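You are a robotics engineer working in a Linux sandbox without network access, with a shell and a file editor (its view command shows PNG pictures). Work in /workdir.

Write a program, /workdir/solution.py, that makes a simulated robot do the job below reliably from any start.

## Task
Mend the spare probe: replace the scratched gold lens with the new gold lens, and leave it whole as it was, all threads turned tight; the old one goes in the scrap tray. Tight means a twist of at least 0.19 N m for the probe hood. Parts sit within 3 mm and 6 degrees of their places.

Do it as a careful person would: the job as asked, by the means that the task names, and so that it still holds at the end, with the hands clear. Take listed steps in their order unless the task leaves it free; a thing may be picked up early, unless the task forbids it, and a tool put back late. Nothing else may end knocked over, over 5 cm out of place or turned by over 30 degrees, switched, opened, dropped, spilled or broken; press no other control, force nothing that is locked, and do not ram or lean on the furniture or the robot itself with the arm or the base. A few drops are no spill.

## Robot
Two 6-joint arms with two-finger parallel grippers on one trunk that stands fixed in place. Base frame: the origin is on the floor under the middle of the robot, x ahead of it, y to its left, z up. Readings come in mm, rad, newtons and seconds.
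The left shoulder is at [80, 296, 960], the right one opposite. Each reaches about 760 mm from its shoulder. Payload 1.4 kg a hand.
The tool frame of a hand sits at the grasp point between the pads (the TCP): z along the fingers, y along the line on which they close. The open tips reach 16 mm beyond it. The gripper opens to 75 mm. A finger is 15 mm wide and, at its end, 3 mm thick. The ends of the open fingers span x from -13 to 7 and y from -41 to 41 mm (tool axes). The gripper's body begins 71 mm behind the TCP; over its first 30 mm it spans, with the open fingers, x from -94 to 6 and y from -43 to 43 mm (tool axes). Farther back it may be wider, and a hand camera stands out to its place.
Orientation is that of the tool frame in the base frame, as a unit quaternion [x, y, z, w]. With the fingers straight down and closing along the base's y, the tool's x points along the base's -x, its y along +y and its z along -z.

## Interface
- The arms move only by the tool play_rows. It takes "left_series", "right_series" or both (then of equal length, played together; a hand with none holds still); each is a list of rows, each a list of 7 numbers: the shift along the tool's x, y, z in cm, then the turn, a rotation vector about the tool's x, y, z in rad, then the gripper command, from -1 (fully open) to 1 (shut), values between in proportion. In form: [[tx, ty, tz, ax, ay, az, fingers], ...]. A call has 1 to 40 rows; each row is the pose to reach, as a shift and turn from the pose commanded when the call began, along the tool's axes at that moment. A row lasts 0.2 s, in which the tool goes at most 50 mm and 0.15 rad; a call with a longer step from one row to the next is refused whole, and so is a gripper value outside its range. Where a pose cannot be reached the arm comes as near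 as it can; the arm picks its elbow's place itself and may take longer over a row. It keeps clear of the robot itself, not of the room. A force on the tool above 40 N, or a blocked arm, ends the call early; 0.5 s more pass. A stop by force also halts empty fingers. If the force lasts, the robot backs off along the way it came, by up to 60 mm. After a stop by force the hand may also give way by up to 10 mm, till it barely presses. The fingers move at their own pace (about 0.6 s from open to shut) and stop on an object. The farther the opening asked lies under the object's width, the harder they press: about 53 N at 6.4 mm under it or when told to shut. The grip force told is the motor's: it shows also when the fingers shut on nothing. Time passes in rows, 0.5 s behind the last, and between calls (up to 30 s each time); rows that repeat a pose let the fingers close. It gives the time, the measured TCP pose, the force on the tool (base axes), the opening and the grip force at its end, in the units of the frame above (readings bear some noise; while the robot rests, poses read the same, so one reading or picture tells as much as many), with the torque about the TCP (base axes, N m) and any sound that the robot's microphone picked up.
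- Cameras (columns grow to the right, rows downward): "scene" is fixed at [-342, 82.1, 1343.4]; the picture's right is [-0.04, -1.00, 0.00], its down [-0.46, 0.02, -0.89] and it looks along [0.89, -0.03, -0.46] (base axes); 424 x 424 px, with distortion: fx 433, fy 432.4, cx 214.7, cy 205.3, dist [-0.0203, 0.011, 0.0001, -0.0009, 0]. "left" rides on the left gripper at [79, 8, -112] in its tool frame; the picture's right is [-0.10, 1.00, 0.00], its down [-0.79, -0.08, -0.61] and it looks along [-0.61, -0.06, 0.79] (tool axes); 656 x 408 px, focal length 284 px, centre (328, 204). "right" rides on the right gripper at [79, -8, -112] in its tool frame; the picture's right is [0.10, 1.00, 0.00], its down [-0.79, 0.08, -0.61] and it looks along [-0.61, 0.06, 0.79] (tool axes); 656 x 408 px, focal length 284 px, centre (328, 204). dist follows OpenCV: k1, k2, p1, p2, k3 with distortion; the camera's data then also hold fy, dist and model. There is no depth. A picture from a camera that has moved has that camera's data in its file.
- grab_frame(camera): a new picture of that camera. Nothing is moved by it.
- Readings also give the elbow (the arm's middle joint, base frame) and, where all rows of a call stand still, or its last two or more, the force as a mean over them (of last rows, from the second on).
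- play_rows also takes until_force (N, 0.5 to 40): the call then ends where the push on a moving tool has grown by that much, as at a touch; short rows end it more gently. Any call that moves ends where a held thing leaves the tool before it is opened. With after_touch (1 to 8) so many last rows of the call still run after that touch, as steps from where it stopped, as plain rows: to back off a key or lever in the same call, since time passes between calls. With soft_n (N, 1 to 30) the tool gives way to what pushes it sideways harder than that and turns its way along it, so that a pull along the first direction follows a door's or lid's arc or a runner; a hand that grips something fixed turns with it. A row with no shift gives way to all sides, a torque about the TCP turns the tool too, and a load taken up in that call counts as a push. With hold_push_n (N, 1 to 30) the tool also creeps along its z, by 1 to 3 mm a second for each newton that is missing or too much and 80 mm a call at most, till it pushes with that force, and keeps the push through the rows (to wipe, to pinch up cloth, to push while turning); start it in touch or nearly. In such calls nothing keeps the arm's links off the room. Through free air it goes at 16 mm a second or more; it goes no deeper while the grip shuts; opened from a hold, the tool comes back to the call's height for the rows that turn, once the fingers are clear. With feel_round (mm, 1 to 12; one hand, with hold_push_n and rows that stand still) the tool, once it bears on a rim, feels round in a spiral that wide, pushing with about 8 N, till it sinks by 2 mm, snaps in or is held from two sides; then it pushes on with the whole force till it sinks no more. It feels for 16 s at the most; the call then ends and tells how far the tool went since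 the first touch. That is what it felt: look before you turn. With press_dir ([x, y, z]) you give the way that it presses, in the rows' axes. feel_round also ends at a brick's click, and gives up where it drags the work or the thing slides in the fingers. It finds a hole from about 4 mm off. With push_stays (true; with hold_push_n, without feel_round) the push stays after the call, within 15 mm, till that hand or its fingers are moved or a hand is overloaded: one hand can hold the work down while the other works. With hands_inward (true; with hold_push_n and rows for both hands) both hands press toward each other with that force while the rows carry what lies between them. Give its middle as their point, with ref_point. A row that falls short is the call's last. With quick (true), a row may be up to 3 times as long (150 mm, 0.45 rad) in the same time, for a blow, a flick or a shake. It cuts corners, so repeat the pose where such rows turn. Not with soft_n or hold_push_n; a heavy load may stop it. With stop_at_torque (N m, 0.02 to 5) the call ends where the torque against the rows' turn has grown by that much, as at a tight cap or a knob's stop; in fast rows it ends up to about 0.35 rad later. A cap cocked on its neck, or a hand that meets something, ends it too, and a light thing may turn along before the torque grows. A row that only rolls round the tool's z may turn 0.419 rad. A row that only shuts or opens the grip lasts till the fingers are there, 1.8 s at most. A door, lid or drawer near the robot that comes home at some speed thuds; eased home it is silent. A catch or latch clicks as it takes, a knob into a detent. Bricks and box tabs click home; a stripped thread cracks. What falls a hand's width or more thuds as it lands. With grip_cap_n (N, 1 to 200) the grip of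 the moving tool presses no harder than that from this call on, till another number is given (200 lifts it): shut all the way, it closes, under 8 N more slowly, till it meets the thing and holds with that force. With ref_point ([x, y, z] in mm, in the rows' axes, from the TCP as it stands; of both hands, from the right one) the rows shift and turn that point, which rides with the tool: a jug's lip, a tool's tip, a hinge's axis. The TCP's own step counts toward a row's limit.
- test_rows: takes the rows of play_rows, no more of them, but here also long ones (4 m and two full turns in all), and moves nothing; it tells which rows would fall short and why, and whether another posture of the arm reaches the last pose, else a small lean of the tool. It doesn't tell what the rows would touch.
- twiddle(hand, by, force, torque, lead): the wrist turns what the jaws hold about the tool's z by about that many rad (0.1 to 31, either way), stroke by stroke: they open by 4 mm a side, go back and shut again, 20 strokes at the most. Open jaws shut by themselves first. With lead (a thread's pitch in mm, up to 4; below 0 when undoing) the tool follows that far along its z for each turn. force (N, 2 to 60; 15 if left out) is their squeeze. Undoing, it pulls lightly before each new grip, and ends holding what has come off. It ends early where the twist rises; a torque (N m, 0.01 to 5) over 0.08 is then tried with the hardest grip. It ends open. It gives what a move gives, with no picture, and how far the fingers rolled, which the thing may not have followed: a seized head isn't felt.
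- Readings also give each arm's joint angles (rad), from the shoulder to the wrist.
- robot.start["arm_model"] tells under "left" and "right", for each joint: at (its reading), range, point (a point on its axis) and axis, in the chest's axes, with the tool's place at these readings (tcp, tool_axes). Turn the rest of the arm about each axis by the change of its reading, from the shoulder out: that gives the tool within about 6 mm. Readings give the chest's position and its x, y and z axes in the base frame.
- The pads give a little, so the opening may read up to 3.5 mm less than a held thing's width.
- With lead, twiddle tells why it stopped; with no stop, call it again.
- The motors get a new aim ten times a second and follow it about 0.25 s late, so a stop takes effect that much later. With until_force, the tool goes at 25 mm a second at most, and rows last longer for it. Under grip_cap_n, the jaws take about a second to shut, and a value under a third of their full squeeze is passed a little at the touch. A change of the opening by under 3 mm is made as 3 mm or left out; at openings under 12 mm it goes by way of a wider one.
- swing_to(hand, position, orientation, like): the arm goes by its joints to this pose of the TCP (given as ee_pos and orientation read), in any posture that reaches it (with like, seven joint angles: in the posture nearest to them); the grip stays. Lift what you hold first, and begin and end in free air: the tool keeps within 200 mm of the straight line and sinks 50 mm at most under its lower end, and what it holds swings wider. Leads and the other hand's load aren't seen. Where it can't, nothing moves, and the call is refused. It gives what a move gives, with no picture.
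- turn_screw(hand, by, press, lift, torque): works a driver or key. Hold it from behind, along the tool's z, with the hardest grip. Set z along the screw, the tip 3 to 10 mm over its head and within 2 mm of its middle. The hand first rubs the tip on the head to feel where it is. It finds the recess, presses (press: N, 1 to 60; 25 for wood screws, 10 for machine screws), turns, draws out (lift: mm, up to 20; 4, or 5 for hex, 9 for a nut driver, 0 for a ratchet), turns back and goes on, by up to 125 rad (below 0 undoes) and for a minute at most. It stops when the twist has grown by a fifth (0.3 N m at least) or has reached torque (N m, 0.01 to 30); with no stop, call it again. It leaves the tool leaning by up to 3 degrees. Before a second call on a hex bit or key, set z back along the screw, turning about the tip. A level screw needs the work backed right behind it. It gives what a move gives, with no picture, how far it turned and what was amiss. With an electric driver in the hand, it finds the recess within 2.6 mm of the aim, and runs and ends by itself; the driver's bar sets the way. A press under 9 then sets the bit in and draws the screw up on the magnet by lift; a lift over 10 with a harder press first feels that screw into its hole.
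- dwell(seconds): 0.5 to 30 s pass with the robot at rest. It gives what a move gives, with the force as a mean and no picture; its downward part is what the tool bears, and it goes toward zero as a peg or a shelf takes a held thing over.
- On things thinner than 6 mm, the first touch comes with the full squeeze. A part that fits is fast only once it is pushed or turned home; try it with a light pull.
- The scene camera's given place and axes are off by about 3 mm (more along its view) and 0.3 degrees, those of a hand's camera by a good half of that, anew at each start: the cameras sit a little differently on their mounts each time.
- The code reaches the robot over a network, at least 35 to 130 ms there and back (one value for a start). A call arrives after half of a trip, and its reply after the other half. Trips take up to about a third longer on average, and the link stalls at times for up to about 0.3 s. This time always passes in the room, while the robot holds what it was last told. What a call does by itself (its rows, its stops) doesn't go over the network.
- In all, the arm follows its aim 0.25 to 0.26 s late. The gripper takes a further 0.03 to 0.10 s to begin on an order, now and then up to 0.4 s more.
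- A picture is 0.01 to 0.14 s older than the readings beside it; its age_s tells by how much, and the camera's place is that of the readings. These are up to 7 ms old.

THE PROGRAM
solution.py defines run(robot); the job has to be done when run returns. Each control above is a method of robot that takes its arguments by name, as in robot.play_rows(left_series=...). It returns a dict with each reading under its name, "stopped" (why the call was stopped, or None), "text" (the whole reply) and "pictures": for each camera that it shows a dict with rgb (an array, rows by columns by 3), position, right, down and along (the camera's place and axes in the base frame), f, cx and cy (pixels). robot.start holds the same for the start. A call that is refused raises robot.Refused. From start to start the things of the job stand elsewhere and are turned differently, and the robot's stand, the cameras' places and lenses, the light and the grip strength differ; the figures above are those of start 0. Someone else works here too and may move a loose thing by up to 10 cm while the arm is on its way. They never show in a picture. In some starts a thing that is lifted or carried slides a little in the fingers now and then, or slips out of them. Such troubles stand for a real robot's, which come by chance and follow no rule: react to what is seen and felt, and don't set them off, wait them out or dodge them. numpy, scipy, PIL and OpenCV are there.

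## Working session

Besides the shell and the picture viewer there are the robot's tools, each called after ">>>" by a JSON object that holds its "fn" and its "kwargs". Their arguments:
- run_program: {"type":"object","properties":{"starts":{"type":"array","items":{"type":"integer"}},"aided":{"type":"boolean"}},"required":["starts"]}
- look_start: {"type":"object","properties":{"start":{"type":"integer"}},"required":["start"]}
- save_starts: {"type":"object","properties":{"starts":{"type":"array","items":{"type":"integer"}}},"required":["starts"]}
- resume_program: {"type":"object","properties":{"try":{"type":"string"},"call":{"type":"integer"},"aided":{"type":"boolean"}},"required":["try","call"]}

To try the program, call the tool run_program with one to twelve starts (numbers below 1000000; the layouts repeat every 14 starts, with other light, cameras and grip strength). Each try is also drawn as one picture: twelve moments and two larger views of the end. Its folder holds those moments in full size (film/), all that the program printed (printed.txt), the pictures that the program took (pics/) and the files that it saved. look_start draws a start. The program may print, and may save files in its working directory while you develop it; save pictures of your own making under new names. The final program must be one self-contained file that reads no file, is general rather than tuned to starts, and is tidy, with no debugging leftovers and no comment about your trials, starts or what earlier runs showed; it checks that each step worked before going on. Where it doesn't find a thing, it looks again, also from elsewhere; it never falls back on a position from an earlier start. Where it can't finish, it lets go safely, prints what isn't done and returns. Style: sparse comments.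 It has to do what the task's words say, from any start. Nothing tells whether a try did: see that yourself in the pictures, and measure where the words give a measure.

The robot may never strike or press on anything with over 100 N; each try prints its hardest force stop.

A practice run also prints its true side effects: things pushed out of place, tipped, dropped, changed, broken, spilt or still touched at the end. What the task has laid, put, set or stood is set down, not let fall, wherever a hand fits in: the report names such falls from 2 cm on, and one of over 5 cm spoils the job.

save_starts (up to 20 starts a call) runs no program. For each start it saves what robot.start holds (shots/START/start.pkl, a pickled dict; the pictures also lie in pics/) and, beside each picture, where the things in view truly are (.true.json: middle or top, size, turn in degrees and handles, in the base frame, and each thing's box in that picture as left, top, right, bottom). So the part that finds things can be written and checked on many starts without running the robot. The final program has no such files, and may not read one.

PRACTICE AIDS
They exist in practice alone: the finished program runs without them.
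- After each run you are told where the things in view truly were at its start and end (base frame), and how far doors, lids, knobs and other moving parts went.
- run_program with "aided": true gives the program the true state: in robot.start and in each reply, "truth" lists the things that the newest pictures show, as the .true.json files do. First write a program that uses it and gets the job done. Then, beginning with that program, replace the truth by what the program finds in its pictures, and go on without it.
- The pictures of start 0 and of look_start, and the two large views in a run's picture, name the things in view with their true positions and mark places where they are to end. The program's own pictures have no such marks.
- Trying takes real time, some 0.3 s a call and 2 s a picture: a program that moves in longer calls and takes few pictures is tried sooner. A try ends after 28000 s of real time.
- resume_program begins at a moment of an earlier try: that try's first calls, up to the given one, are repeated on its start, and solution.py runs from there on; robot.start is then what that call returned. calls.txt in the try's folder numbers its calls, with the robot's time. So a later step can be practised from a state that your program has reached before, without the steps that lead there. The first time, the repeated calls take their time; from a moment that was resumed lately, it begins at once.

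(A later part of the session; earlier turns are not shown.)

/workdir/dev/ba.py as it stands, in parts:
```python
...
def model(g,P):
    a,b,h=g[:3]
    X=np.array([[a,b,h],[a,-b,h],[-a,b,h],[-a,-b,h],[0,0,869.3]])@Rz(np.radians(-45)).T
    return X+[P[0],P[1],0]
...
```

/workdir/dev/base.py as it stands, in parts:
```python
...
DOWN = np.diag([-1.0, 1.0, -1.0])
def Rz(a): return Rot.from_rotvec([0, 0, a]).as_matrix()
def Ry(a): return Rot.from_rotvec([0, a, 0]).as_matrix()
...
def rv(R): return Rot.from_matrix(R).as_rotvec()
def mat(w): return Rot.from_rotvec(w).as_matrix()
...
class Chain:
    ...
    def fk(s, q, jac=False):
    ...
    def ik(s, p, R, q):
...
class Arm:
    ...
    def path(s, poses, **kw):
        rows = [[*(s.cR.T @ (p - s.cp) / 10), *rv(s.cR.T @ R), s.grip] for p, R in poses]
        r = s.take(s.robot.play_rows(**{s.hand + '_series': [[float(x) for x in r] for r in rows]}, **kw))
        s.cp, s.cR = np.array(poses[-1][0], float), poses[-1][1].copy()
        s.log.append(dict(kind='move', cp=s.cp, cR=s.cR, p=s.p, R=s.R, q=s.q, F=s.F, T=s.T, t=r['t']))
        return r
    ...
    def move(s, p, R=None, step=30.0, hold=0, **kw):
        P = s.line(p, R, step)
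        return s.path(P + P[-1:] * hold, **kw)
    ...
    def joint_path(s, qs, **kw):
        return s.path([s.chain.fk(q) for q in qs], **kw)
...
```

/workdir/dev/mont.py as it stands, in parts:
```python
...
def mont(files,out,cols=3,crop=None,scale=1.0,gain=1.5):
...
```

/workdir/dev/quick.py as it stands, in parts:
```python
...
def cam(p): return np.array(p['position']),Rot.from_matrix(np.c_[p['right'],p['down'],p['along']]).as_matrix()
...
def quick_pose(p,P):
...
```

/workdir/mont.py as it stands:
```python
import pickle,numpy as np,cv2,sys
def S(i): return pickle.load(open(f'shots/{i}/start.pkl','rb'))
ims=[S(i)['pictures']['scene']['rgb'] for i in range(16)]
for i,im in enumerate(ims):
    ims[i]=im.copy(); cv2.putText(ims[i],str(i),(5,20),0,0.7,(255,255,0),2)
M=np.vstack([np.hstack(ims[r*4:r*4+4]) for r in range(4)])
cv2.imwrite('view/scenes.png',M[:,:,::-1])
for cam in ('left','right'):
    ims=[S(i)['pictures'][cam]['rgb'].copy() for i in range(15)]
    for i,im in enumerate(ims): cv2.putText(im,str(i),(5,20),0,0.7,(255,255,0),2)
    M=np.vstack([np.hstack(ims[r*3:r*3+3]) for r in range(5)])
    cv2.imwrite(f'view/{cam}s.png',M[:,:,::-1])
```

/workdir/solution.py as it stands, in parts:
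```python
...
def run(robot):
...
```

>>> {"fn": "resume_program", "kwargs": {"try": "008_start0", "call": 102, "aided": true}}

```text
start 0: the program ran to its end; ended at 296 s after 55 calls; force stops 0; side effects: none; picture: runs/009_start0/film.png
truly, at the start (base frame, mm): gold lens middle [500.0, -53.0, 750.0], turned 78.0 degrees; red stop ring middle [442.0, 159.0, 849.0], turned -45.0 degrees; probe hood middle [442.0, 159.0, 837.0], turned -45.0 degrees; scrap tray top [450.0, 34.0, 743.0], turned -38.0 degrees; leaflet middle [553.0, 325.0, 873.0], turned -47.0 degrees; scrap tray middle [450.0, 34.0, 752.0], turned -38.0 degrees
truly, at the end (base frame, mm): gold lens middle [500.0, -53.0, 750.0], turned 78.0 degrees; blue lens middle [442.0, 159.0, 834.0], turned -53.0 degrees; red stop ring middle [443.0, 158.0, 849.0], turned -54.0 degrees; probe hood middle [354.0, 228.0, 772.0], turned -75.0 degrees; scratched gold lens middle [442.0, 159.0, 819.0], turned -50.0 degrees; scrap tray top [450.0, 34.0, 743.0], turned -38.0 degrees; scrap tray middle [450.0, 34.0, 752.0], turned -38.0 degrees; leaflet middle [553.0, 325.0, 873.0], turned -47.0 degrees
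truly, parts that move: brown mailer right inner wall turns from 90 (shut) to 0 (open) degrees: 0 at the start, 0 to 0 on the way, 0 at the end; brown mailer right back ear turns from 90 (shut) to 0 (open) degrees: 0 at the start, 0 to 0 on the way, 0 at the end
1  0.09] F [-0.6  0.2  0.4] T [0.04 0.03 0.04] w 42.2  
([350.0, 228.0, 777.0], -75.0, 6, [743.0, 812.0])
go [322. 219. 840.] err [ 5.6   0.27 16.66] [-0.31 -3.05  0.1 ] F [ 0.3 -0.2 -1.8] T [ 0.01 -0.09  0.  ] w 74.9  
go [322. 219. 910.] err [ 1.78  0.41 16.1 ] [-0.31 -3.05 -0.12] F [-0.9  0.4 -1.5] T [ 0.   -0.06  0.  ] w 74.9  
go [440.26 149.15 900.  ] err [ 1.43  1.13 16.84] [-0.09 -1.6   0.04] F [-4.6  1.9 -1. ] T [ 0.02 -0.05  0.01] w 74.9  
go [442. 159. 890.] err [ 3.91 -0.24 16.96] [-0.13 -2.33  0.18] F [-4.1  0.6 -1.1] T [-0.03 -0.05  0.03] w 74.9  
go [413.72 130.72 890.  ] err [ 7.02 -2.58 19.93] [-0.86 -2.97  0.34] F [ 4.2 -1.7  0.8] T [0.02 0.06 0.  ] w 74.9  
go [422. 159. 890.] err [ 0.62  0.47 17.9 ] [ 0.14 -1.91  0.24] F [-4.9  1.9 -0.9] T [-0.08 -0.04  0.02] w 74.9  
go [442. 159. 900.] err [ 2.06  1.41 18.06] [-0.19 -1.95  0.33] F [-2.7  1.6 -1.1] T [0.   0.02 0.01] w 74.9  
go [413.72 187.28 890.  ] err [ 7.18 -0.5  20.48] [-0.6  -3.08  0.09] F [ 4.9 -2.3  0.4] T [0.   0.03 0.01] w 74.9  
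go [442. 179. 890.] err [ 6.62  0.16 18.69] [-0.37 -2.59  0.36] F [0.1 0.6 1.3] T [-0.07  0.03  0.04] w 74.9  
go [456.14 173.14 900.  ] err [ 7.31  0.43 23.28] [-0.72 -3.14  0.6 ] F [ 4.  -1.   0.2] T [-0.06  0.03  0.02] w 74.9  
go [442. 159. 860.] err [ 7.75  0.36 18.47] [-0.76 -2.39  0.54] F [0.6 1.1 1.5] T [ 0.07  0.07 -0.05] w 74.9  
go [442. 159. 840.] err [ 7.49 -0.41 17.62] [-0.59 -2.2   0.43] F [-0.4  0.7  1.5] T [0.   0.06 0.01] w 74.9  
go [442. 159. 910.] err [ 1.37  1.21 17.32] [-0.06 -1.74  0.35] F [-4.9  1.5 -1.3] T [-0.01 -0.02  0.  ] w 74.9  
go [382. 159. 900.] err [ 6.31 -0.69 19.57] [-0.64 -3.12  0.23] F [ 4.2 -1.7  0.4] T [ 0.04  0.01 -0.02] w 74.9  
go [372. 159. 850.] err [ 6.87  0.27 18.5 ] [ 0.13 -2.71  0.44] F [ 2.8 -1.2 -0.8] T [ 0.03  0.05 -0.05] w 74.9  
go [382. 159. 830.] err [ 6.33 -0.99 15.3 ] [-0.06 -1.75 -0.28] F [-0.1 -0.4  1.4] T [0.01 0.09 0.04] w 74.9  
go [382. 159. 900.] err [ 2.65  4.67 15.78] [ 0.46 -2.4  -0.22] F [-4.8  2.3 -0.5] T [ 0.07 -0.04 -0.03] w 74.9  
go [442.  59. 900.] err [ 6.03  1.47 20.12] [ 0.33 -2.68  0.46] F [-0.2  0.5  1.4] T [ 0.04 -0.01  0.04] w 74.9  
go [480. -38. 830.] err [ 5.14  2.25 18.06] [ 0.42 -1.83  0.21] F [-4.6  4.9 -0.3] T [-0.01 -0.04 -0.05] w 74.9  
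go [490. -45. 790.] err [ 6.57  2.19 18.29] [ 0.13 -1.84  0.38] F [-5.4  3.1  1.2] T [0.07 0.01 0.02] w 74.9  
go [500. -53. 770.] err [ 7.96  0.09 19.95] [-0.19 -2.1   0.22] F [-6.2  3.7 -0.7] T [ 0.05 -0.05  0.01] w 74.9
```

```bash
cd /workdir; F=$(ls runs/009_start0/pics/*left.png); echo $F | wc -w; python3 dev/mont.py $(echo "$F" | tail -16 | sed -n '2p;3p;6p;9p;10p;12p;13p;16p') -c 4 --crop 230 0 430 300 -s 2.3
```

```text
27
```

View /workdir/view/m.png

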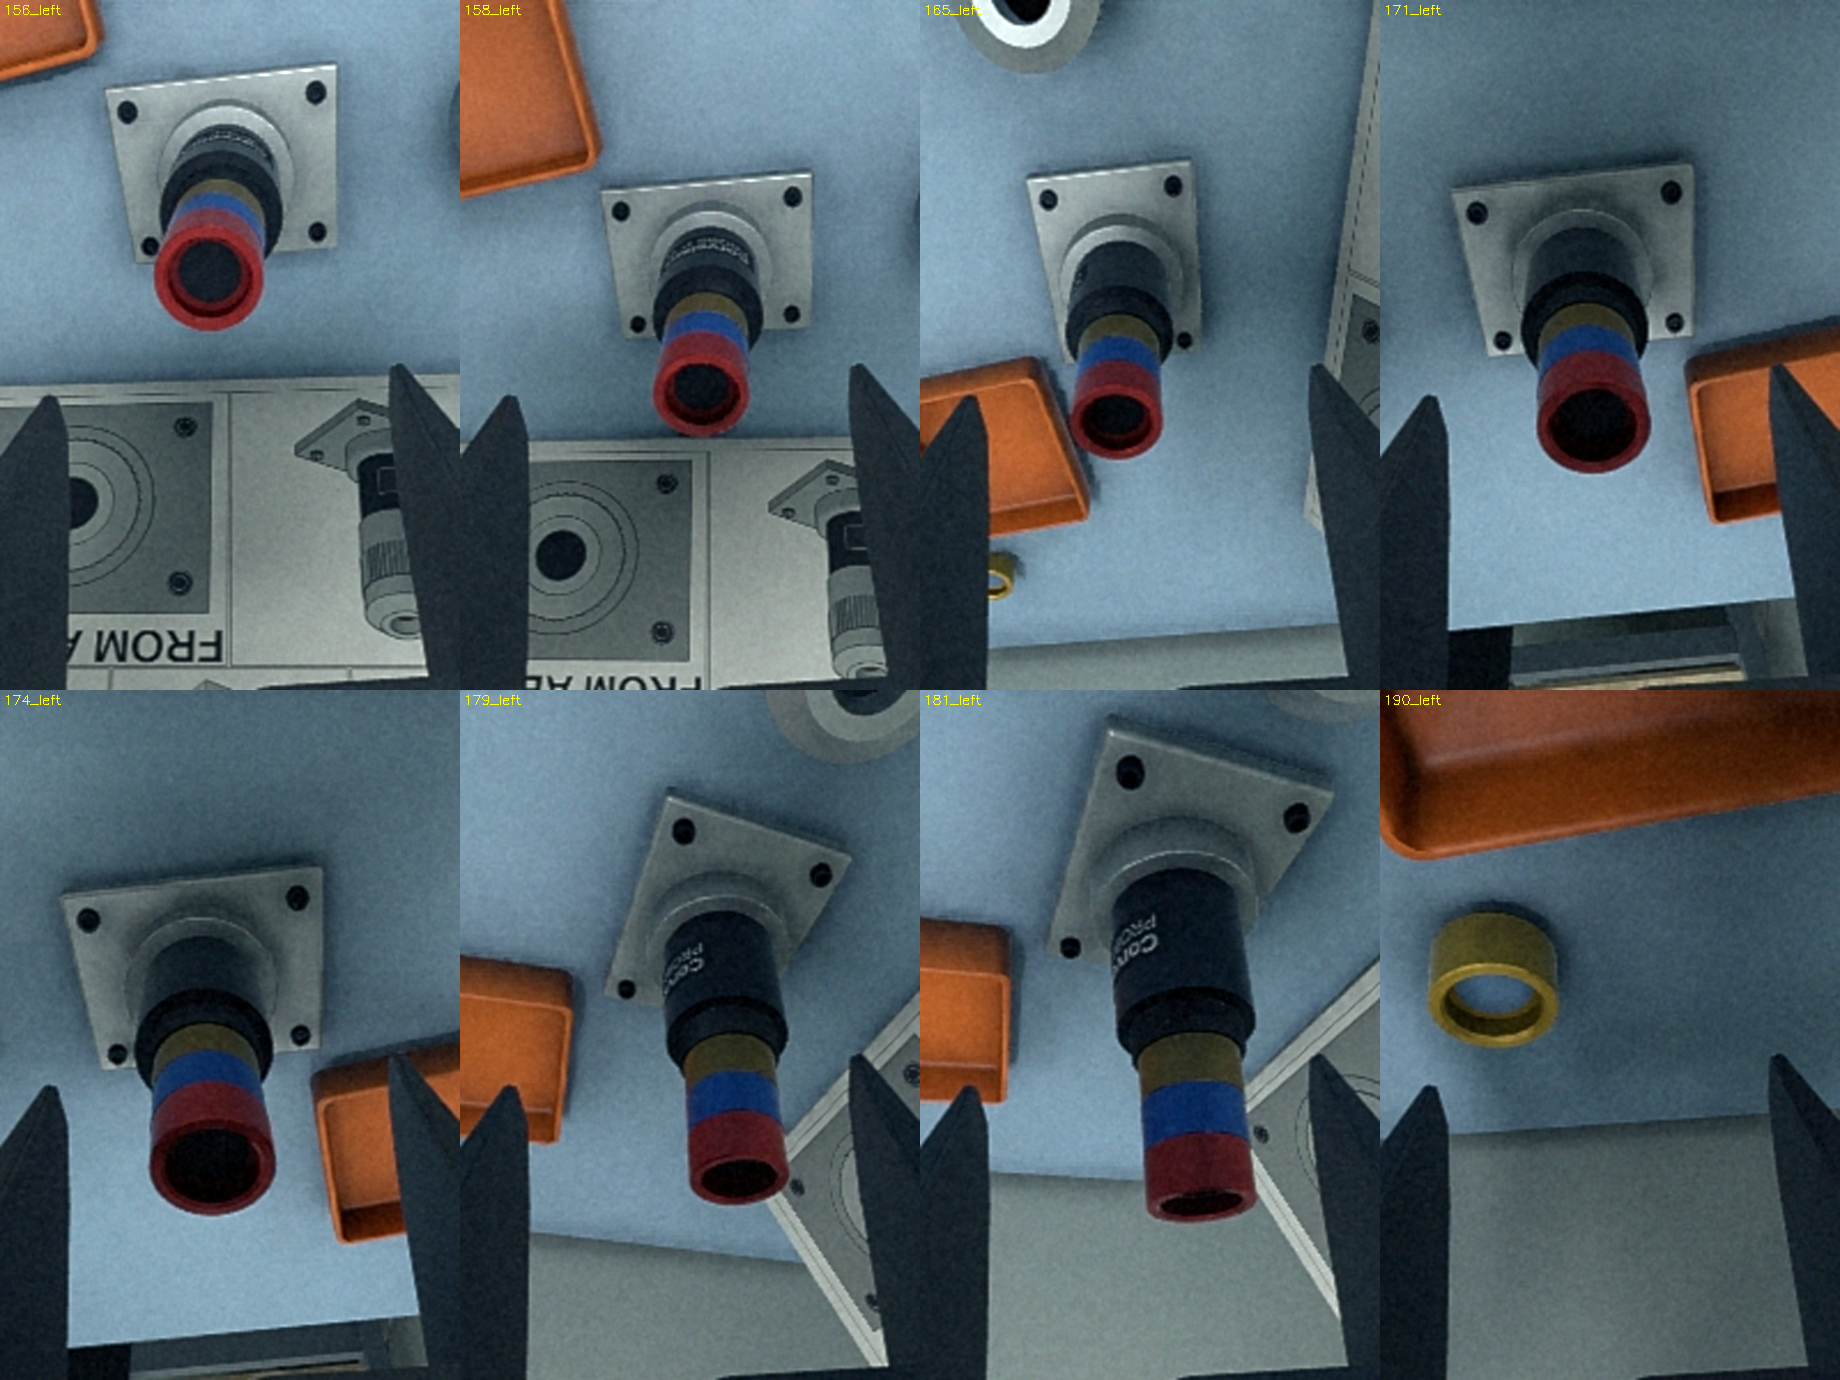

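```bash
cd /workdir; cat > dev/edge.py <<'E'
import sys; sys.path.insert(0,'/workdir/dev')
from base import *
from scipy.optimize import least_squares
exec(open('/workdir/dev/quick.py').read())

class Pic:
    def __init__(s,e,width=75):
        p=e['pic']; s.e=e; s.p=p; s.rgb=p['rgb']; s.img=cv2.GaussianBlur(p['rgb'].astype(np.float32),(0,0),0.6)
        s.f,s.cx,s.cy=p['f'],p['cx'],p['cy']; s.c,s.R=cam(p); s.c0,s.R0=s.c.copy(),s.R.copy()
        s.free=np.ones(s.rgb.shape[:2],np.uint8); h=width/2
        def tool(X): return s.proj(e['p']+np.array(X,float)@e['R'].T)
        for k in (1,-1):
            X=[[x,k*y,z] for x,y,z in ((5,h-1,17),(-9,h-1,17),(5,h+5,17),(-9,h+5,17),(8,h-1,-71),(-70,h-1,-71),(8,h+40,-71),(-70,h+40,-71),(8,h+22,-35))]
            cv2.fillConvexPoly(s.free,cv2.convexHull(np.round(tool(X)).astype(np.int32)),0)
        s.free[292:]=0
        s.free=cv2.erode(s.free,np.ones((9,9)),borderValue=0)
    def proj(s,X,c=None,R=None):
        Y=(X-(s.c if c is None else c))@(s.R if R is None else R)
        return np.stack([s.cx+s.f*Y[...,0]/Y[...,2],s.cy+s.f*Y[...,1]/Y[...,2]],-1)
    def normals(s,X,T):
        u=s.proj(X); t=s.proj(X+.1*T)-u; t/=np.linalg.norm(t,axis=1)[:,None]+1e-12
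        return u,np.c_[-t[:,1],t[:,0]],t
    def clear(s,u):
        i=np.round(u).astype(int); ok=(i[:,0]>=0)&(i[:,0]<656)&(i[:,1]>=0)&(i[:,1]<408)
        ok[ok]=s.free[i[ok,1],i[ok,0]]>0
        return ok
    def search(s,X,T,reach):
        u,n,t=s.normals(X,T); d=np.arange(-reach-1,reach+1.01,.5)
        prof=0
        for k in (-1,0,1):
            m=(u[:,None]+d[None,:,None]*n[:,None]+k*t[:,None]).astype(np.float32)
            prof=prof+cv2.remap(s.img,m[...,0],m[...,1],cv2.INTER_CUBIC)/3
        g=np.linalg.norm(prof[:,2:]-prof[:,:-2],axis=2); d=d[1:-1]
        pk=(g[:,1:-1]>=g[:,2:])&(g[:,1:-1]>g[:,:-2])
        sc=pk*np.minimum(g[:,1:-1],30)*np.exp(-.5*(d[1:-1]/(.6*reach))**2)
        i=sc.argmax(1)+1; r=np.arange(len(u)); a,b,c=g[r,i-1],g[r,i],g[r,i+1]
        off=d[i]+.25*np.clip((a-c)/np.minimum(a-2*b+c,-1e-6),-1,1)
        w=np.clip((b-3)/10,0,1)*(sc.max(1)>0)
        return u+off[:,None]*n,n,w
    def coarse(s,X,T,reach):
        u,n,t=s.normals(X,T)
        im=cv2.GaussianBlur(s.img,(0,0),.8); gx=cv2.Sobel(im,-1,1,0)/8; gy=cv2.Sobel(im,-1,0,1)/8
        P=reach+2; gx,gy=[np.pad(g*s.free[...,None],((P,P),(P,P),(0,0))) for g in (gx,gy)]
        S=np.zeros((2*reach+1,)*2)
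        for (x,y),(nx,ny) in zip(np.round(u).astype(int),n):
            sl=np.s_[y+2:y+3+2*reach,x+2:x+3+2*reach]
            a=np.linalg.norm(gx[sl]*nx+gy[sl]*ny,axis=2); b=np.linalg.norm(gx[sl]*ny-gy[sl]*nx,axis=2)
            S+=(a-b)/(a+b+4)
        y,x=np.unravel_index(S.argmax(),S.shape)
        s.R=s.R@mat([(y-reach)/s.f,-(x-reach)/s.f,0]); return S.max()/len(u)

def circle(z,r,n,at=(0,0)):
    a=(np.arange(n)+.5)*2*np.pi/n
    return np.c_[at[0]+r*np.cos(a),at[1]+r*np.sin(a),np.full(n,z)],np.c_[-np.sin(a),np.cos(a),0*a]
def seg(p,q,n):
    p,q=np.array(p,float),np.array(q,float)
    return p+(q-p)*((np.arange(n)+1)/(n+1))[:,None],np.tile((q-p)/np.linalg.norm(q-p),(n,1))
def flank(z0,z1,r,eye,n):
    b=np.arctan2(eye[1],eye[0]); h=np.arccos(min(.99,r/np.hypot(*eye[:2])))
    S=[seg([r*np.cos(a),r*np.sin(a),z0],[r*np.cos(a),r*np.sin(a),z1],n) for a in (b-h,b+h)]
    return np.vstack([x[0] for x in S]),np.vstack([x[1] for x in S])
def hidden(X,eye,prof,at=(0,0),margin=0.):
    out=np.zeros(len(X),bool)
    for z0,z1,r0,r1 in prof:
        for f in np.linspace(0,1,max(3,int((z1-z0)/1.5))):
            z=z0+f*(z1-z0); k=(z-X[:,2])/(eye[2]-X[:,2])
            q=X[:,:2]+k[:,None]*(eye[:2]-X[:,:2])-at
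            m=np.where(z-X[:,2]>12,margin,-.15)
            out|=(z>X[:,2]+.3)&(np.hypot(*q.T)<r0+f*(r1-r0)+m)
    return out
G0=dict(A=42,B=33,zp=748,a=34.5,b=25.4,rs=3.7,zs=751,rc=26,zc=760,rb=19.5,zb=804.6,rn=18,zn=814.5,rr=15,ri=11.7,z1=829.5,z2=844.5,z3=859.5,rh=21,rh2=21,zk=860,rt=14,zt=869.4,ro=8.5,zh=804.6)
def parts(G,eye,mode):
    g=type('G',(),G); out={}
    C=[[g.A,g.B],[-g.A,g.B],[-g.A,-g.B],[g.A,-g.B]]
    for i in range(4):
        out[f'plate{i}']=seg([*C[i],g.zp],[*C[(i+1)%4],g.zp],16)
        at=np.sign(C[i])*[g.a,g.b]
        out[f'sl{i}']=circle(g.zp,g.rs,16,at); out[f'sh{i}']=circle(g.zs,g.rs,16,at)
    out['collar']=circle(g.zc,g.rc,48); out['foot']=circle(g.zc,g.rb,48); out['body']=flank(g.zc,g.zb,g.rb,eye,10)
    if mode=='hood':
        out['hoodfoot']=circle(g.zh,g.rh,48); out['hood']=flank(g.zh,g.zh+16,g.rh,eye,5); out['shoulder']=circle(g.zk,g.rh2,64); out['top']=circle(g.zt,g.rt,48); out['hole']=circle(g.zt,g.ro,32)
    if mode=='stack':
        out['bodytop']=circle(g.zb,g.rb,48); out['neck']=circle(g.zn,g.rn,48)
        for k,z in enumerate((g.zn,g.z1,g.z2,g.z3)): out[f'ring{k}']=circle(z,g.rr,48)
        out['rings']=flank(g.zn,g.z3,g.rr,eye,14); out['socket']=circle(g.z3,g.ri,40)
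    return out
def visible(G,eye,mode,out):
    g=type('G',(),G); prof=[(g.zp,g.zc,g.rc,g.rc),(g.zc,g.zb,g.rb,g.rb)]
    if mode!='stack': prof+=[(g.zh,g.zk+(0 if mode=='hood' else 60),g.rh,g.rh),(g.zh+18,g.zh+42,22,22),(g.zk,g.zt,g.rh2,g.rt)]
    else: prof+=[(g.zb,g.zn,g.rn,g.rn),(g.zn,g.z3,g.rr,g.rr)]
    V={}
    for k,(X,T) in out.items():
        v=~hidden(X,eye,prof,margin=1.0 if k[:2] in('pl','sl','sh') and k!='shoulder' else -.15)
        o=np.c_[T[:,1],-T[:,0]]; facing=((eye-X)[:,:2]*o).sum(1)/np.linalg.norm((eye-X)[:,:2],axis=1)
        if k[:2]=='sl': v&=facing>.1
        if k[:2]=='sh' and k!='shoulder': v&=facing<-.1
        if k in('bodytop','neck'): v&=facing<0
        V[k]=v
    return V
def stack(out): return np.vstack([x[0] for x in out.values()]),np.vstack([x[1] for x in out.values()])
def samples(pic,G):
    out=parts(G,pic.c,pic.mode); V=visible(G,pic.c,pic.mode,out); X,T=stack(out)
    v=np.concatenate(list(V.values()))&pic.clear(pic.proj(X))
    return X,T,v,np.concatenate([[k]*len(x[0]) for k,x in out.items()])
def fit(pic,G,reaches=(6,4,3,2,2)):
    for reach in reaches:
        X,T,v,lab=samples(pic,G); X,T=X[v],T[v]; m,n,w=pic.search(X,T,reach)
        s=least_squares(lambda x:np.r_[w*((pic.proj(X,pic.c+x[:3],mat(x[3:]/200)@pic.R)-m)*n).sum(1),x*.02],np.zeros(6),loss='cauchy',f_scale=reach/5)
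        pic.c,pic.R=pic.c+s.x[:3],mat(s.x[3:]/200)@pic.R
    r=((pic.proj(X)-m)*n).sum(1)
    return np.mean((np.abs(r)<.6)&(w>.2))
def draw(pic,G,S=5,gain=1.6):
    X,T,v,lab=samples(pic,G); u=pic.proj(X[v]); x0,y0=np.maximum(u.min(0)-8,0).astype(int); x1,y1=(u.max(0)+8).astype(int)
    im=np.clip(cv2.resize(pic.rgb[y0:y1,x0:x1,::-1],None,fx=S,fy=S,interpolation=cv2.INTER_CUBIC)*gain,0,255).astype(np.uint8)
    for q in u: cv2.circle(im,tuple(np.round((q-[x0,y0]+.5)*S-.5).astype(int)),1,(0,255,0),-1)
    return im
def load(d,P,mode,sel=slice(None),width=lambda i:75):
    L=pickle.load(open(d+'/log.pkl','rb')); W=Rz(np.radians(-45)); out=[]
    for i,e in enumerate([e for e in L['log'] if e['kind']=='pic'][sel]):
        pic=Pic(e,width(i)); pic.mode=mode; pic.run=d; pic.P=np.array([*P,0.]); pic.model=L['model']
        q=quick_pose(e['pic'],P) if mode=='hood' else None
        if q is not None: pic.c,pic.R=q[:2]
        elif mode=='hood': continue
        pic.c=W.T@(pic.c-pic.P); pic.R=W.T@pic.R; out.append(pic)
    return out
E
cat > dev/geo.py <<'E'
from edge import *
from mont import mont
pics=load('/workdir/runs/005_start4',(477.4,194.4),'hood',slice(10,None))+load('/workdir/runs/005_start1',(512.8,159.1),'hood',slice(13,None))+load('/workdir/runs/006_start0',(442,159.1),'hood',slice(0,4))
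st=load('/workdir/runs/009_start0',(442,159.1),'stack',slice(10,23))
G=dict(G0)
for p in st:
    p.c=p.c+[0,0,-10]
    X,T,v,_=samples(p,G); p.coarse(X[v],T[v],45)
    fit(p,G,(10,8,6,6,4))
pics+=st
keys=[k for k in G if k not in('zt','zh','zb','z3')]
for it in range(4):
    sc=np.array([fit(p,G,(4,3,2)) for p in pics]); print(sc)
    use=[p for p,s in zip(pics,sc) if s>.45]; M=[]
    for p in use:
        X,T,v,lab=samples(p,G); M.append((v,*p.search(X[v],T[v],3 if it<2 else 2),lab[v]))
    def res1(p,m,g,x):
        X=stack(parts(g,p.c,p.mode))[0][m[0]]
        return m[3]*((p.proj(X,p.c+x[:3],mat(x[3:]/200)@p.R)-m[1])*m[2]).sum(1)
    x=np.zeros((len(use),6))
    for gn in range(4):
        H=np.eye(len(keys))*.3; b=np.zeros(len(keys)); keep=[]
        for i,(p,m) in enumerate(zip(use,M)):
            r=res1(p,m,G,x[i]); w=1/(1+(r/.4)**2)
            Jg=np.array([(res1(p,m,{**G,k:G[k]+.01},x[i])-r)/.01 for k in keys]).T
            Jx=np.array([(res1(p,m,G,x[i]+.01*e)-r)/.01 for e in np.eye(6)]).T
            Hxx=np.linalg.inv(Jx.T*w@Jx); Hgx=Jg.T*w@Jx
            H+=Jg.T*w@Jg-Hgx@Hxx@Hgx.T; b+=Jg.T*w@r-Hgx@Hxx@(Jx.T*w@r); keep.append((Hxx,Hgx,Jx.T*w@r))
        k=keys.index('rr'); H[k,k]+=1e5; k=keys.index('zn'); H[k,k]+=1e5
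        d=-np.linalg.solve(H,b)
        for k,dd in zip(keys,d): G[k]+=dd
        for i,(Hxx,Hgx,bx) in enumerate(keep): x[i]-=Hxx@(bx+Hgx.T@d)
    for p,xx in zip(use,x): p.c,p.R=p.c+xx[:3],mat(xx[3:]/200)@p.R
    print({k:round(float(v),2) for k,v in G.items()})
pickle.dump((G,pics,sc),open('/workdir/dev/geo.pkl','wb'))
mont([draw(pics[i],G) for i in (0,8,20,-12,-4,-1)],'/workdir/view/m.png',3,gain=1)
E
cd dev; time python3 geo.py
```

```text
[0.58 0.56 0.57 0.56 0.58 0.5  0.43 0.54 0.47 0.55 0.57 0.5  0.51 0.52 0.59 0.49 0.57 0.45 0.57 0.53 0.47 0.55 0.48 0.53 0.54 0.62 0.59 0.6  0.62 0.62 0.55
 0.59 0.55 0.61 0.64 0.61 0.64 0.59 0.39 0.63 0.57 0.52]
{'A': 43.74, 'B': 34.04, 'zp': 747.27, 'a': 35.78, 'b': 25.85, 'rs': 3.29, 'zs': 751.62, 'rc': 26.53, 'zc': 761.23, 'rb': 20.45, 'zb': 804.6, 'rn': 18.51, 'zn': 814.5, 'rr': 15.0, 'ri': 11.72, 'z1': 829.52, 'z2': 844.47, 'z3': 859.5, 'rh': 21.88, 'rh2': 21.85, 'zk': 862.21, 'rt': 13.98, 'zt': 869.4, 'ro': 8.53, 'zh': 804.6}
[0.86 0.83 0.83 0.84 0.82 0.77 0.72 0.79 0.75 0.79 0.83 0.72 0.77 0.8  0.78 0.7  0.82 0.73 0.82 0.8  0.75 0.79 0.73 0.82 0.75 0.81 0.81 0.8  0.83 0.76 0.78
 0.79 0.78 0.8  0.76 0.79 0.84 0.76 0.43 0.78 0.66 0.67]
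{'A': 44.21, 'B': 34.33, 'zp': 746.86, 'a': 36.11, 'b': 26.06, 'rs': 3.28, 'zs': 751.5, 'rc': 26.8, 'zc': 761.18, 'rb': 20.7, 'zb': 804.6, 'rn': 18.55, 'zn': 814.5, 'rr': 15.0, 'ri': 11.4, 'z1': 829.86, 'z2': 844.95, 'z3': 859.5, 'rh': 22.2, 'rh2': 22.15, 'zk': 862.25, 'rt': 14.11, 'zt': 869.4, 'ro': 8.67, 'zh': 804.6}
[0.86 0.82 0.83 0.83 0.82 0.77 0.72 0.78 0.75 0.78 0.83 0.74 0.77 0.81 0.78 0.71 0.81 0.75 0.82 0.81 0.75 0.79 0.72 0.83 0.76 0.81 0.8  0.8  0.83 0.79 0.78
 0.83 0.85 0.85 0.84 0.86 0.91 0.84 0.46 0.9  0.79 0.68]
{'A': 44.28, 'B': 34.37, 'zp': 746.71, 'a': 36.15, 'b': 26.09, 'rs': 3.29, 'zs': 751.32, 'rc': 26.84, 'zc': 761.11, 'rb': 20.74, 'zb': 804.6, 'rn': 18.62, 'zn': 814.5, 'rr': 15.0, 'ri': 11.31, 'z1': 829.97, 'z2': 845.05, 'z3': 859.5, 'rh': 22.25, 'rh2': 22.17, 'zk': 862.25, 'rt': 14.11, 'zt': 869.4, 'ro': 8.68, 'zh': 804.6}
[0.85 0.82 0.83 0.83 0.82 0.77 0.73 0.78 0.75 0.78 0.83 0.74 0.77 0.81 0.78 0.72 0.81 0.75 0.82 0.81 0.75 0.79 0.72 0.83 0.76 0.82 0.8  0.8  0.84 0.78 0.79
 0.84 0.84 0.86 0.83 0.86 0.91 0.84 0.48 0.9  0.79 0.67]
{'A': 44.28, 'B': 34.38, 'zp': 746.72, 'a': 36.16, 'b': 26.1, 'rs': 3.29, 'zs': 751.32, 'rc': 26.86, 'zc': 761.15, 'rb': 20.75, 'zb': 804.6, 'rn': 18.67, 'zn': 814.5, 'rr': 15.0, 'ri': 11.3, 'z1': 829.98, 'z2': 845.05, 'z3': 859.5, 'rh': 22.25, 'rh2': 22.18, 'zk': 862.25, 'rt': 14.11, 'zt': 869.4, 'ro': 8.68, 'zh': 804.6}
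real	0m48.407s
user	0m46.369s
sys	0m1.018s
```

View /workdir/view/m.png

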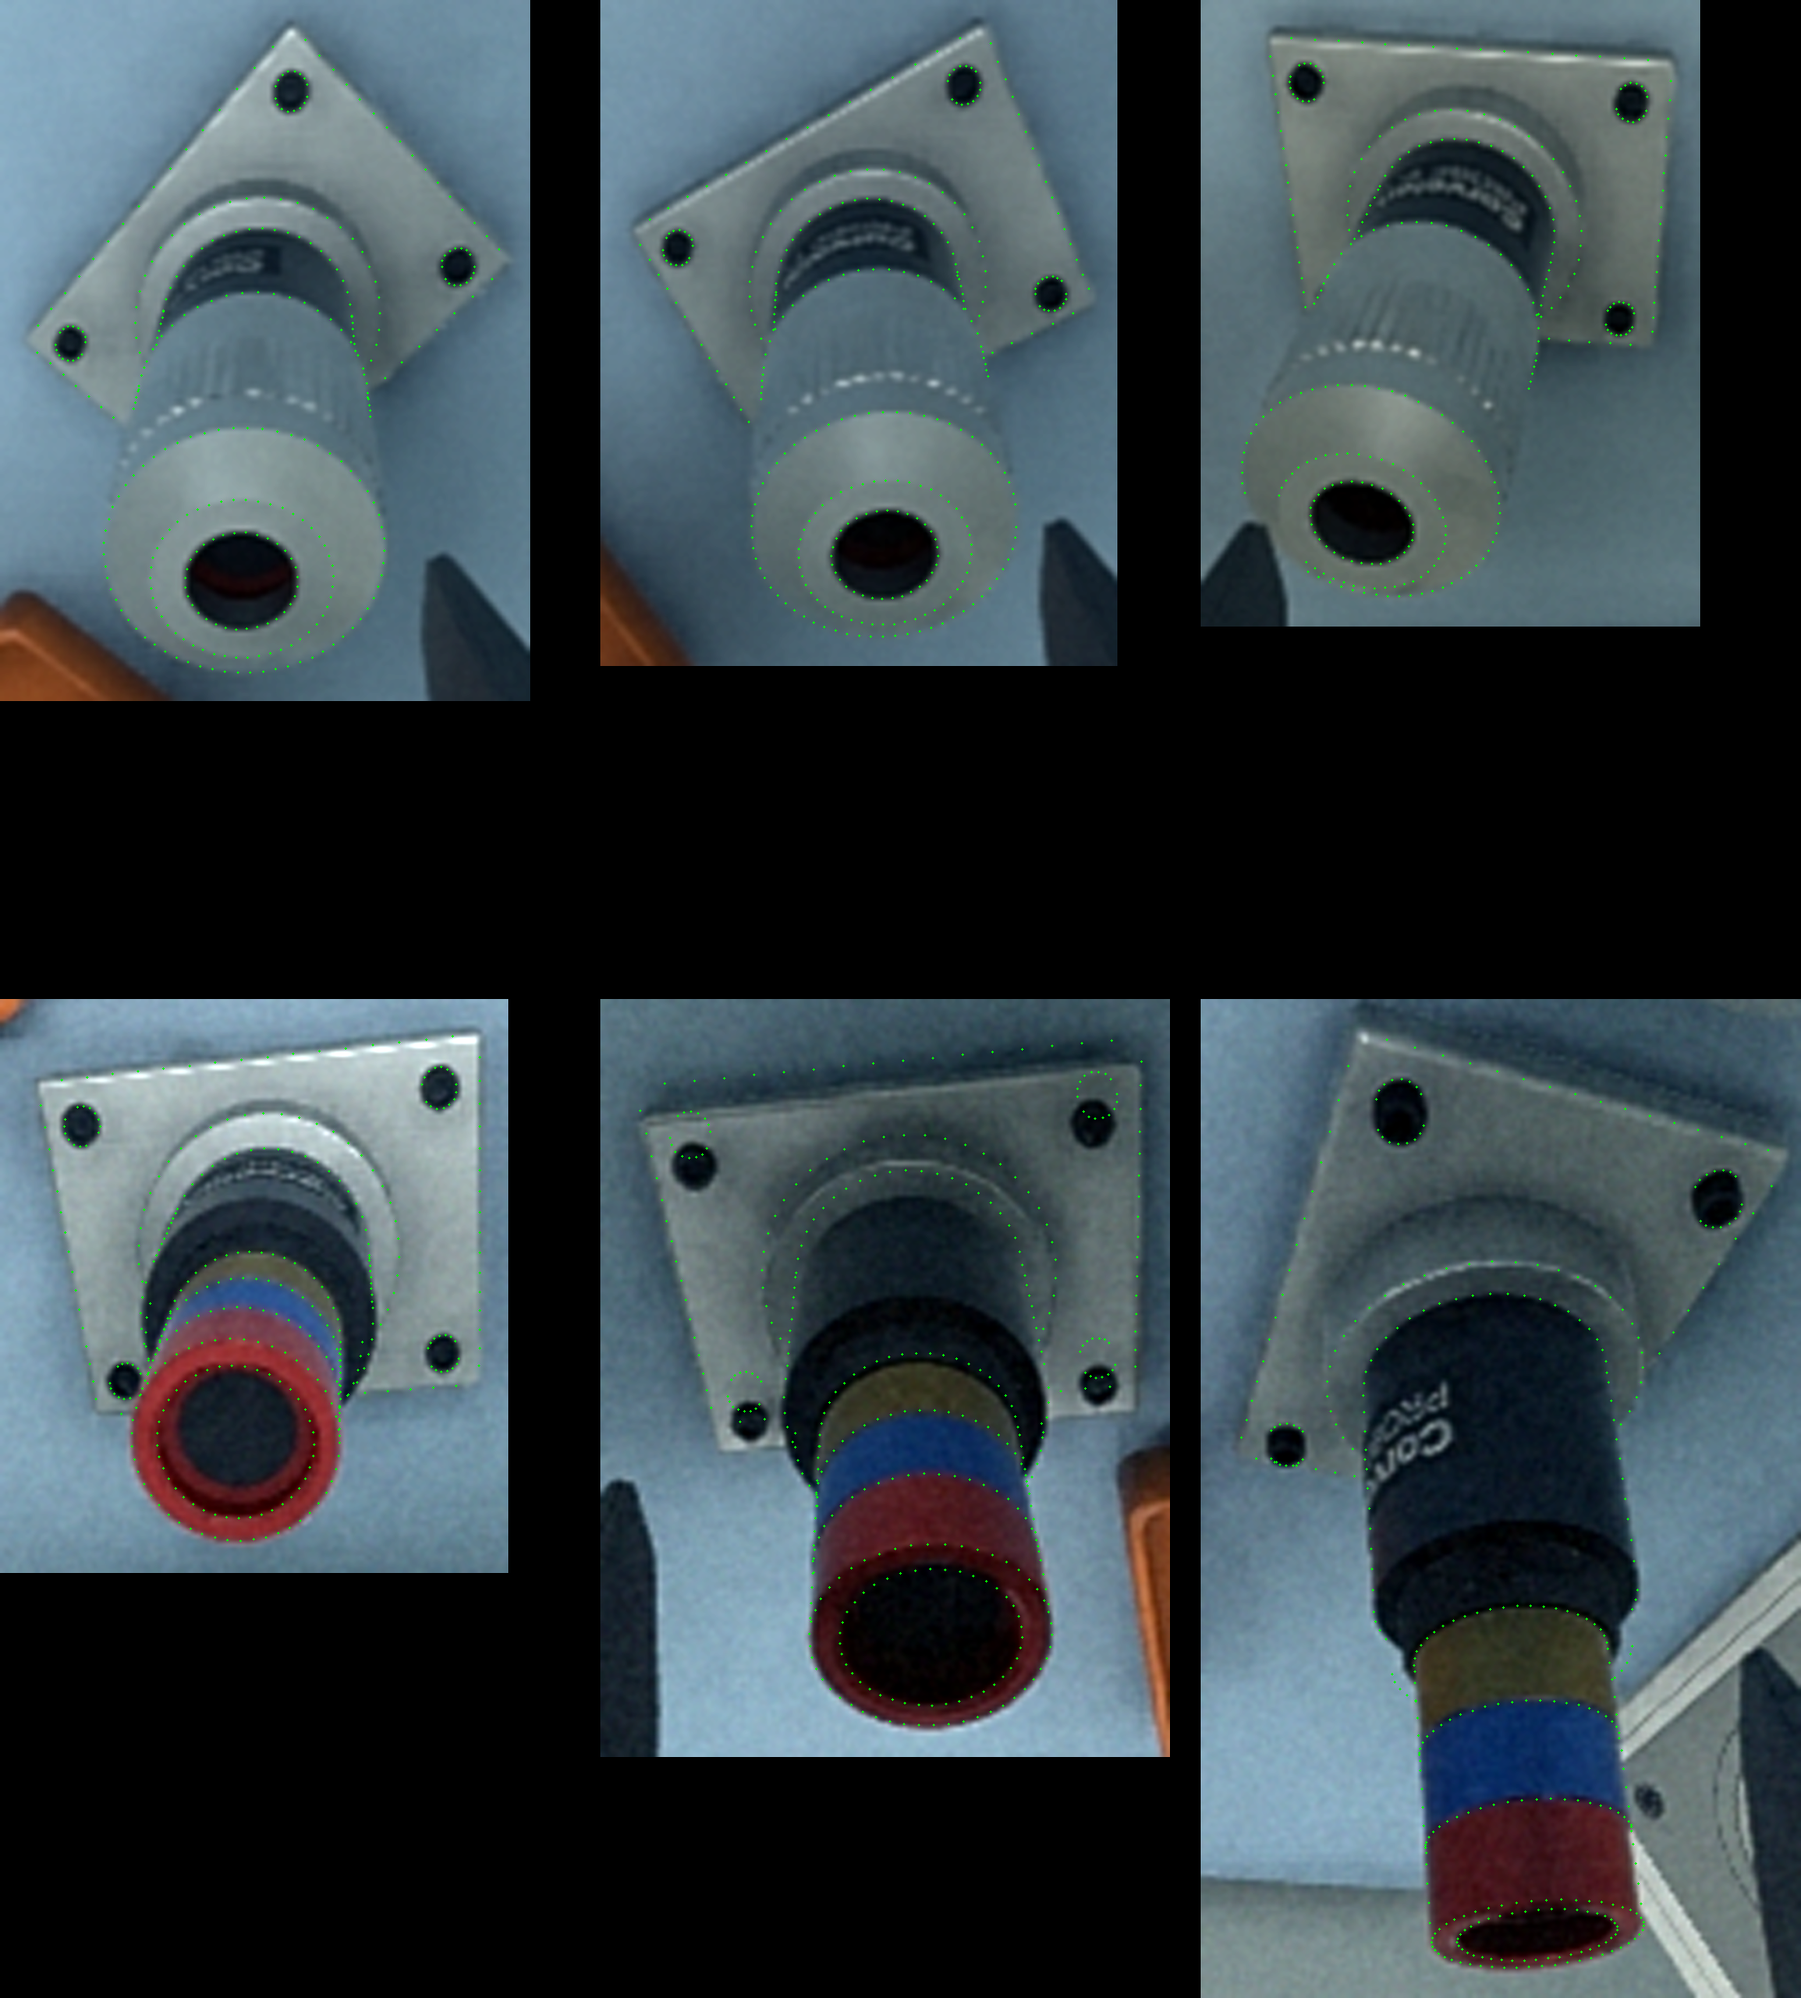

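```bash
cd /workdir/dev
cat > kin.py <<'E'
from edge import *
G,pics,sc=pickle.load(open('geo.pkl','rb'))
W=Rz(np.radians(-45))
def grav(ch,q):
    p,R,Jm=ch.fk(q,True); ax=Jm[3:].T
    pts=[]; Rr,t=np.eye(3),np.zeros(3)
    for a,pp,d in zip(ch.axis,ch.point,q-ch.at):
        pts.append(Rr@pp+t); M=mat(a*d); t=t+Rr@(pp-M@pp); Rr=Rr@M
    com=[(1,(pts[1]+pts[2])/2,1.4),(2,(pts[2]+pts[3])/2,1.0),(3,pts[3]+R[:,2]*30,.45),(4,pts[3]+R[:,2]*90,.4),(5,p-R[:,2]*100-R[:,0]*35,.7)]
    return np.array([sum(np.cross(c-pts[j],[0,0,-9.81e-3*m])@ax[j] for k,c,m in com if k>=j) for j in range(6)])
if __name__=='__main__':
  groups={}
  for p,s in zip(pics,sc):
    if s>.6: groups.setdefault(p.run.split('_')[1],[]).append(p)
  for name,ps in groups.items():
    ch=Chain(ps[0].model['left'],np.array([0,0,960.]))
    D=[]
    for p in ps:
        e=p.e; q=ch.ik(e['p'],e['R'],e['q']); qc=ch.ik(e['cp'],e['cR'],q)
        D.append((q,e['R'].T@(p.c0-e['p']),e['R'].T@p.R0,W@p.c,W@p.R,p.P,grav(ch,q)))
    if name=='start0': print(np.array([d[1] for d in D]).mean(0),rv(D[0][2]),D[0][6],D[-1][6])
    for use in ('dq','dq+mount','dq+mount+scale','dq+mount+scale+flex'):
        def res(x,show=False):
            r=[]
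            for q,mc,mR,c,R,P,g in D:
                p,Rt=ch.fk(q+x[:6]/1000+g*np.r_[0,x[13],x[14],x[15],x[15],0]/1000)
                cp=p+Rt@(mc+x[6:9]); Rp=Rt@mR@mat(x[9:12]/1000)
                ct=(c-[0,0,869.4])*(1+x[12]/1000)+[0,0,869.4]+P
                pt=P+[0,0,820]; y=Rp@R.T@(pt-ct)+cp
                r.append(np.r_[y-pt,150*rv(Rp@R.T)])
            if show: return np.array(r)
            return np.r_[np.ravel(r),x[:6]/100,x[6:9]*(.2 if 'mount' in use else 100),x[9:12]*(.05 if 'mount' in use else 100),x[12]*(.01 if 'scale' in use else 100),x[13:]*(.02 if 'flex' in use else 100)]
        s=least_squares(res,np.zeros(16)); x=s.x
        print(name,use,'dq',x[:6].round(),'mt',x[6:9].round(1),'mr',x[9:12].round(),'scale',x[12].round(),'flex',x[13:].round(1),'rms',res(x,True).std(0))
    if name=='start0': print(np.c_[res(x,True),[d[0] for d in D]])
E
python3 kin.py
```

```text
start4 dq dq [-12. -35.  53. -48. -25.  14.] mt [ 0.  0. -0.] mr [0. 0. 0.] scale -0.0 flex [0. 0. 0.] rms [0.83 1.45 0.69 0.55 0.32 0.73]
start4 dq+mount dq [ -8. -27.  46. -52. -24.  17.] mt [ 1.1  2.1 -1.9] mr [ 4.  1. -1.] scale 0.0 flex [0. 0. 0.] rms [0.51 1.14 0.64 0.51 0.33 0.72]
start4 dq+mount+scale dq [ -8. -34.  53. -54. -24.  16.] mt [ 2.1  1.8 -3.9] mr [ 5.  3. -1.] scale 18.0 flex [-0. -0.  0.] rms [0.45 0.94 0.74 0.53 0.34 0.72]
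start4 dq+mount+scale+flex dq [ -8. -34.  92. -48. -26.  16.] mt [ 2.1  2.  -2.4] mr [ 5.  4. -1.] scale 17.0 flex [ 0.1 -9.1 18.6] rms [0.41 0.95 0.69 0.51 0.3  0.72]
start1 dq dq [ 25. -38.  48. -40.  51.  60.] mt [ 0. -0.  0.] mr [ 0. -0. -0.] scale -0.0 flex [ 0. -0.  0.] rms [1.21 1.74 0.96 0.41 0.21 0.88]
start1 dq+mount dq [ 22. -31.  26. -27.  52.  59.] mt [3.5 0.4 2.4] mr [-2. -3. -1.] scale 0.0 flex [ 0. -0.  0.] rms [0.77 1.28 0.89 0.47 0.24 0.9 ]
start1 dq+mount+scale dq [ 22. -39.  36. -31.  52.  58.] mt [ 4.3 -0.   0.9] mr [ 0. -1. -1.] scale 15.0 flex [ 0. -0.  0.] rms [0.61 1.2  1.04 0.44 0.22 0.89]
start1 dq+mount+scale+flex dq [ 21. -57. 118. -39.  49.  57.] mt [ 3.6 -0.5  1.6] mr [2. 1. 1.] scale 12.0 flex [  1.1 -14.2  19.4] rms [0.5  1.2  0.74 0.46 0.35 0.88]
[  78.73    8.22 -112.5 ] [-0.49 -0.55  1.61] [ 0.    9.28  5.08  0.01 -0.04  0.  ] [ 0.    6.69  4.94  0.63 -0.01 -0.  ]
start0 dq dq [  4. -41.  53. -49.  -7. -29.] mt [-0.  0.  0.] mr [-0.  0.  0.] scale 0.0 flex [ 0.  0. -0.] rms [1.06 1.68 0.71 0.63 0.39 0.61]
start0 dq+mount dq [  4. -45.  50. -41.  -8. -26.] mt [-0.3  0.8  2.8] mr [-1.  2.  3.] scale 0.0 flex [ 0.  0. -0.] rms [0.79 1.25 0.77 0.57 0.42 0.62]
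start0 dq+mount+scale dq [  4. -45.  50. -41.  -8. -26.] mt [-0.3  0.8  2.7] mr [-1.  2.  3.] scale 0.0 flex [ 0.  0. -0.] rms [0.79 1.25 0.76 0.57 0.42 0.62]
start0 dq+mount+scale+flex dq [  4. -76.  10. -34.  -8. -27.] mt [-1.1  0.8  6.7] mr [0. 2. 2.] scale -10.0 flex [ 3.   6.7 17.3] rms [0.65 1.2  0.44 0.59 0.44 0.62]
[[-0.29 -0.34  0.15 -0.54 -0.45 -1.26  0.46  0.52  1.33  1.27  1.55 -1.24]
 [-0.63  2.29  0.02 -0.48 -0.2   0.56  0.45  0.54  1.35  1.26  1.57 -1.29]
 [-0.12 -0.83  0.21 -0.82 -0.77 -0.28  0.47  0.56  1.32  1.26  1.57 -1.27]
 [-0.36  2.1   0.58 -0.67 -0.35  0.49  0.44  0.51  1.35  1.27  1.57 -1.31]
 [-1.18 -1.16 -0.82  0.38  0.41 -0.15  0.23  0.53  1.36  1.26  1.55  1.65]
 [ 0.38 -0.38 -0.61  0.64  0.46  0.19  0.22  0.64  1.23  1.27  1.55  1.04]
 [ 0.25 -1.21  0.01 -0.5   0.12  0.04  0.3   0.56  1.35  1.22  1.55  1.12]
 [ 0.51  0.34 -0.38  0.86  0.89 -0.13  0.3   0.64  1.22  1.29  1.56  0.33]
 [ 0.66 -1.46  0.87  0.36  0.78 -0.6   0.35  0.72  1.05  1.38  1.56 -0.4 ]
 [ 1.25  0.49  0.66 -0.17 -0.04  0.44  0.32  0.56  1.33  1.23  1.55 -0.44]
 [-0.07 -1.19 -0.55  0.54  0.53 -1.03  0.36  0.59  1.3   1.24  1.56 -1.17]
 [ 0.36  1.4  -0.06  0.73  0.08 -0.33  0.36  0.5   1.38  1.24  1.56 -1.95]
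 [-0.98 -1.47  0.22  0.05  0.45 -1.08  0.41  0.53  1.53  1.08  1.55 -1.91]
 [ 1.16  0.68 -0.   -0.56  0.23  0.94  0.36  0.49  1.4   1.23  1.56  0.05]
 [-0.06 -0.09  0.04 -0.62 -0.07  0.11  0.39  0.26  1.94  0.64  1.59  0.06]
 [ 0.13  1.11 -0.05 -0.98  0.25  0.45  0.38  0.21  2.16  0.28  1.59  0.04]]
```

```bash
cd /workdir
cat dev/base.py dev/quick.py > solution.py; cat >> solution.py <<'E'

def run(robot):
    a = Arm(robot, 'left')
    R = Rz(np.radians(-20)) @ Ry(-.35) @ DOWN
    c = np.array([440, 150, 930.])
    a.move(c, R, hold=2)
    q0 = a.q.copy(); rs = np.random.RandomState(1); D = []
    for k in range(240):
        q = a.q.copy(); kind = k % 4
        sg = np.where(rs.rand(6) < .5 + np.clip((q0 - q) / .06, -.5, .5), 1, -1)
        A = sg * (a.BAND * .8 + rs.uniform(0, 1, 6) * np.array([16, 30, 26, 26, 26, 26]) / 1000)
        ks = [[.5, 1], [.5, 1, 1], [.4, .7, .85, 1, 1, 1], [.4, .7, .85, 1, 1, 1]][kind]
        back = [[0], [0], [0], []][kind]
        qs = [q + A * x for x in ks] + [q + sg * np.maximum(np.abs(A) - a.BAND, 0) * .7 for x in back]
        a.joint_path(qs)
        D.append((kind, q, A, a.q.copy(), a.p.copy()))
    pickle.dump(D, open('log.pkl', 'wb'))
E
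```

```text
(no output)
```

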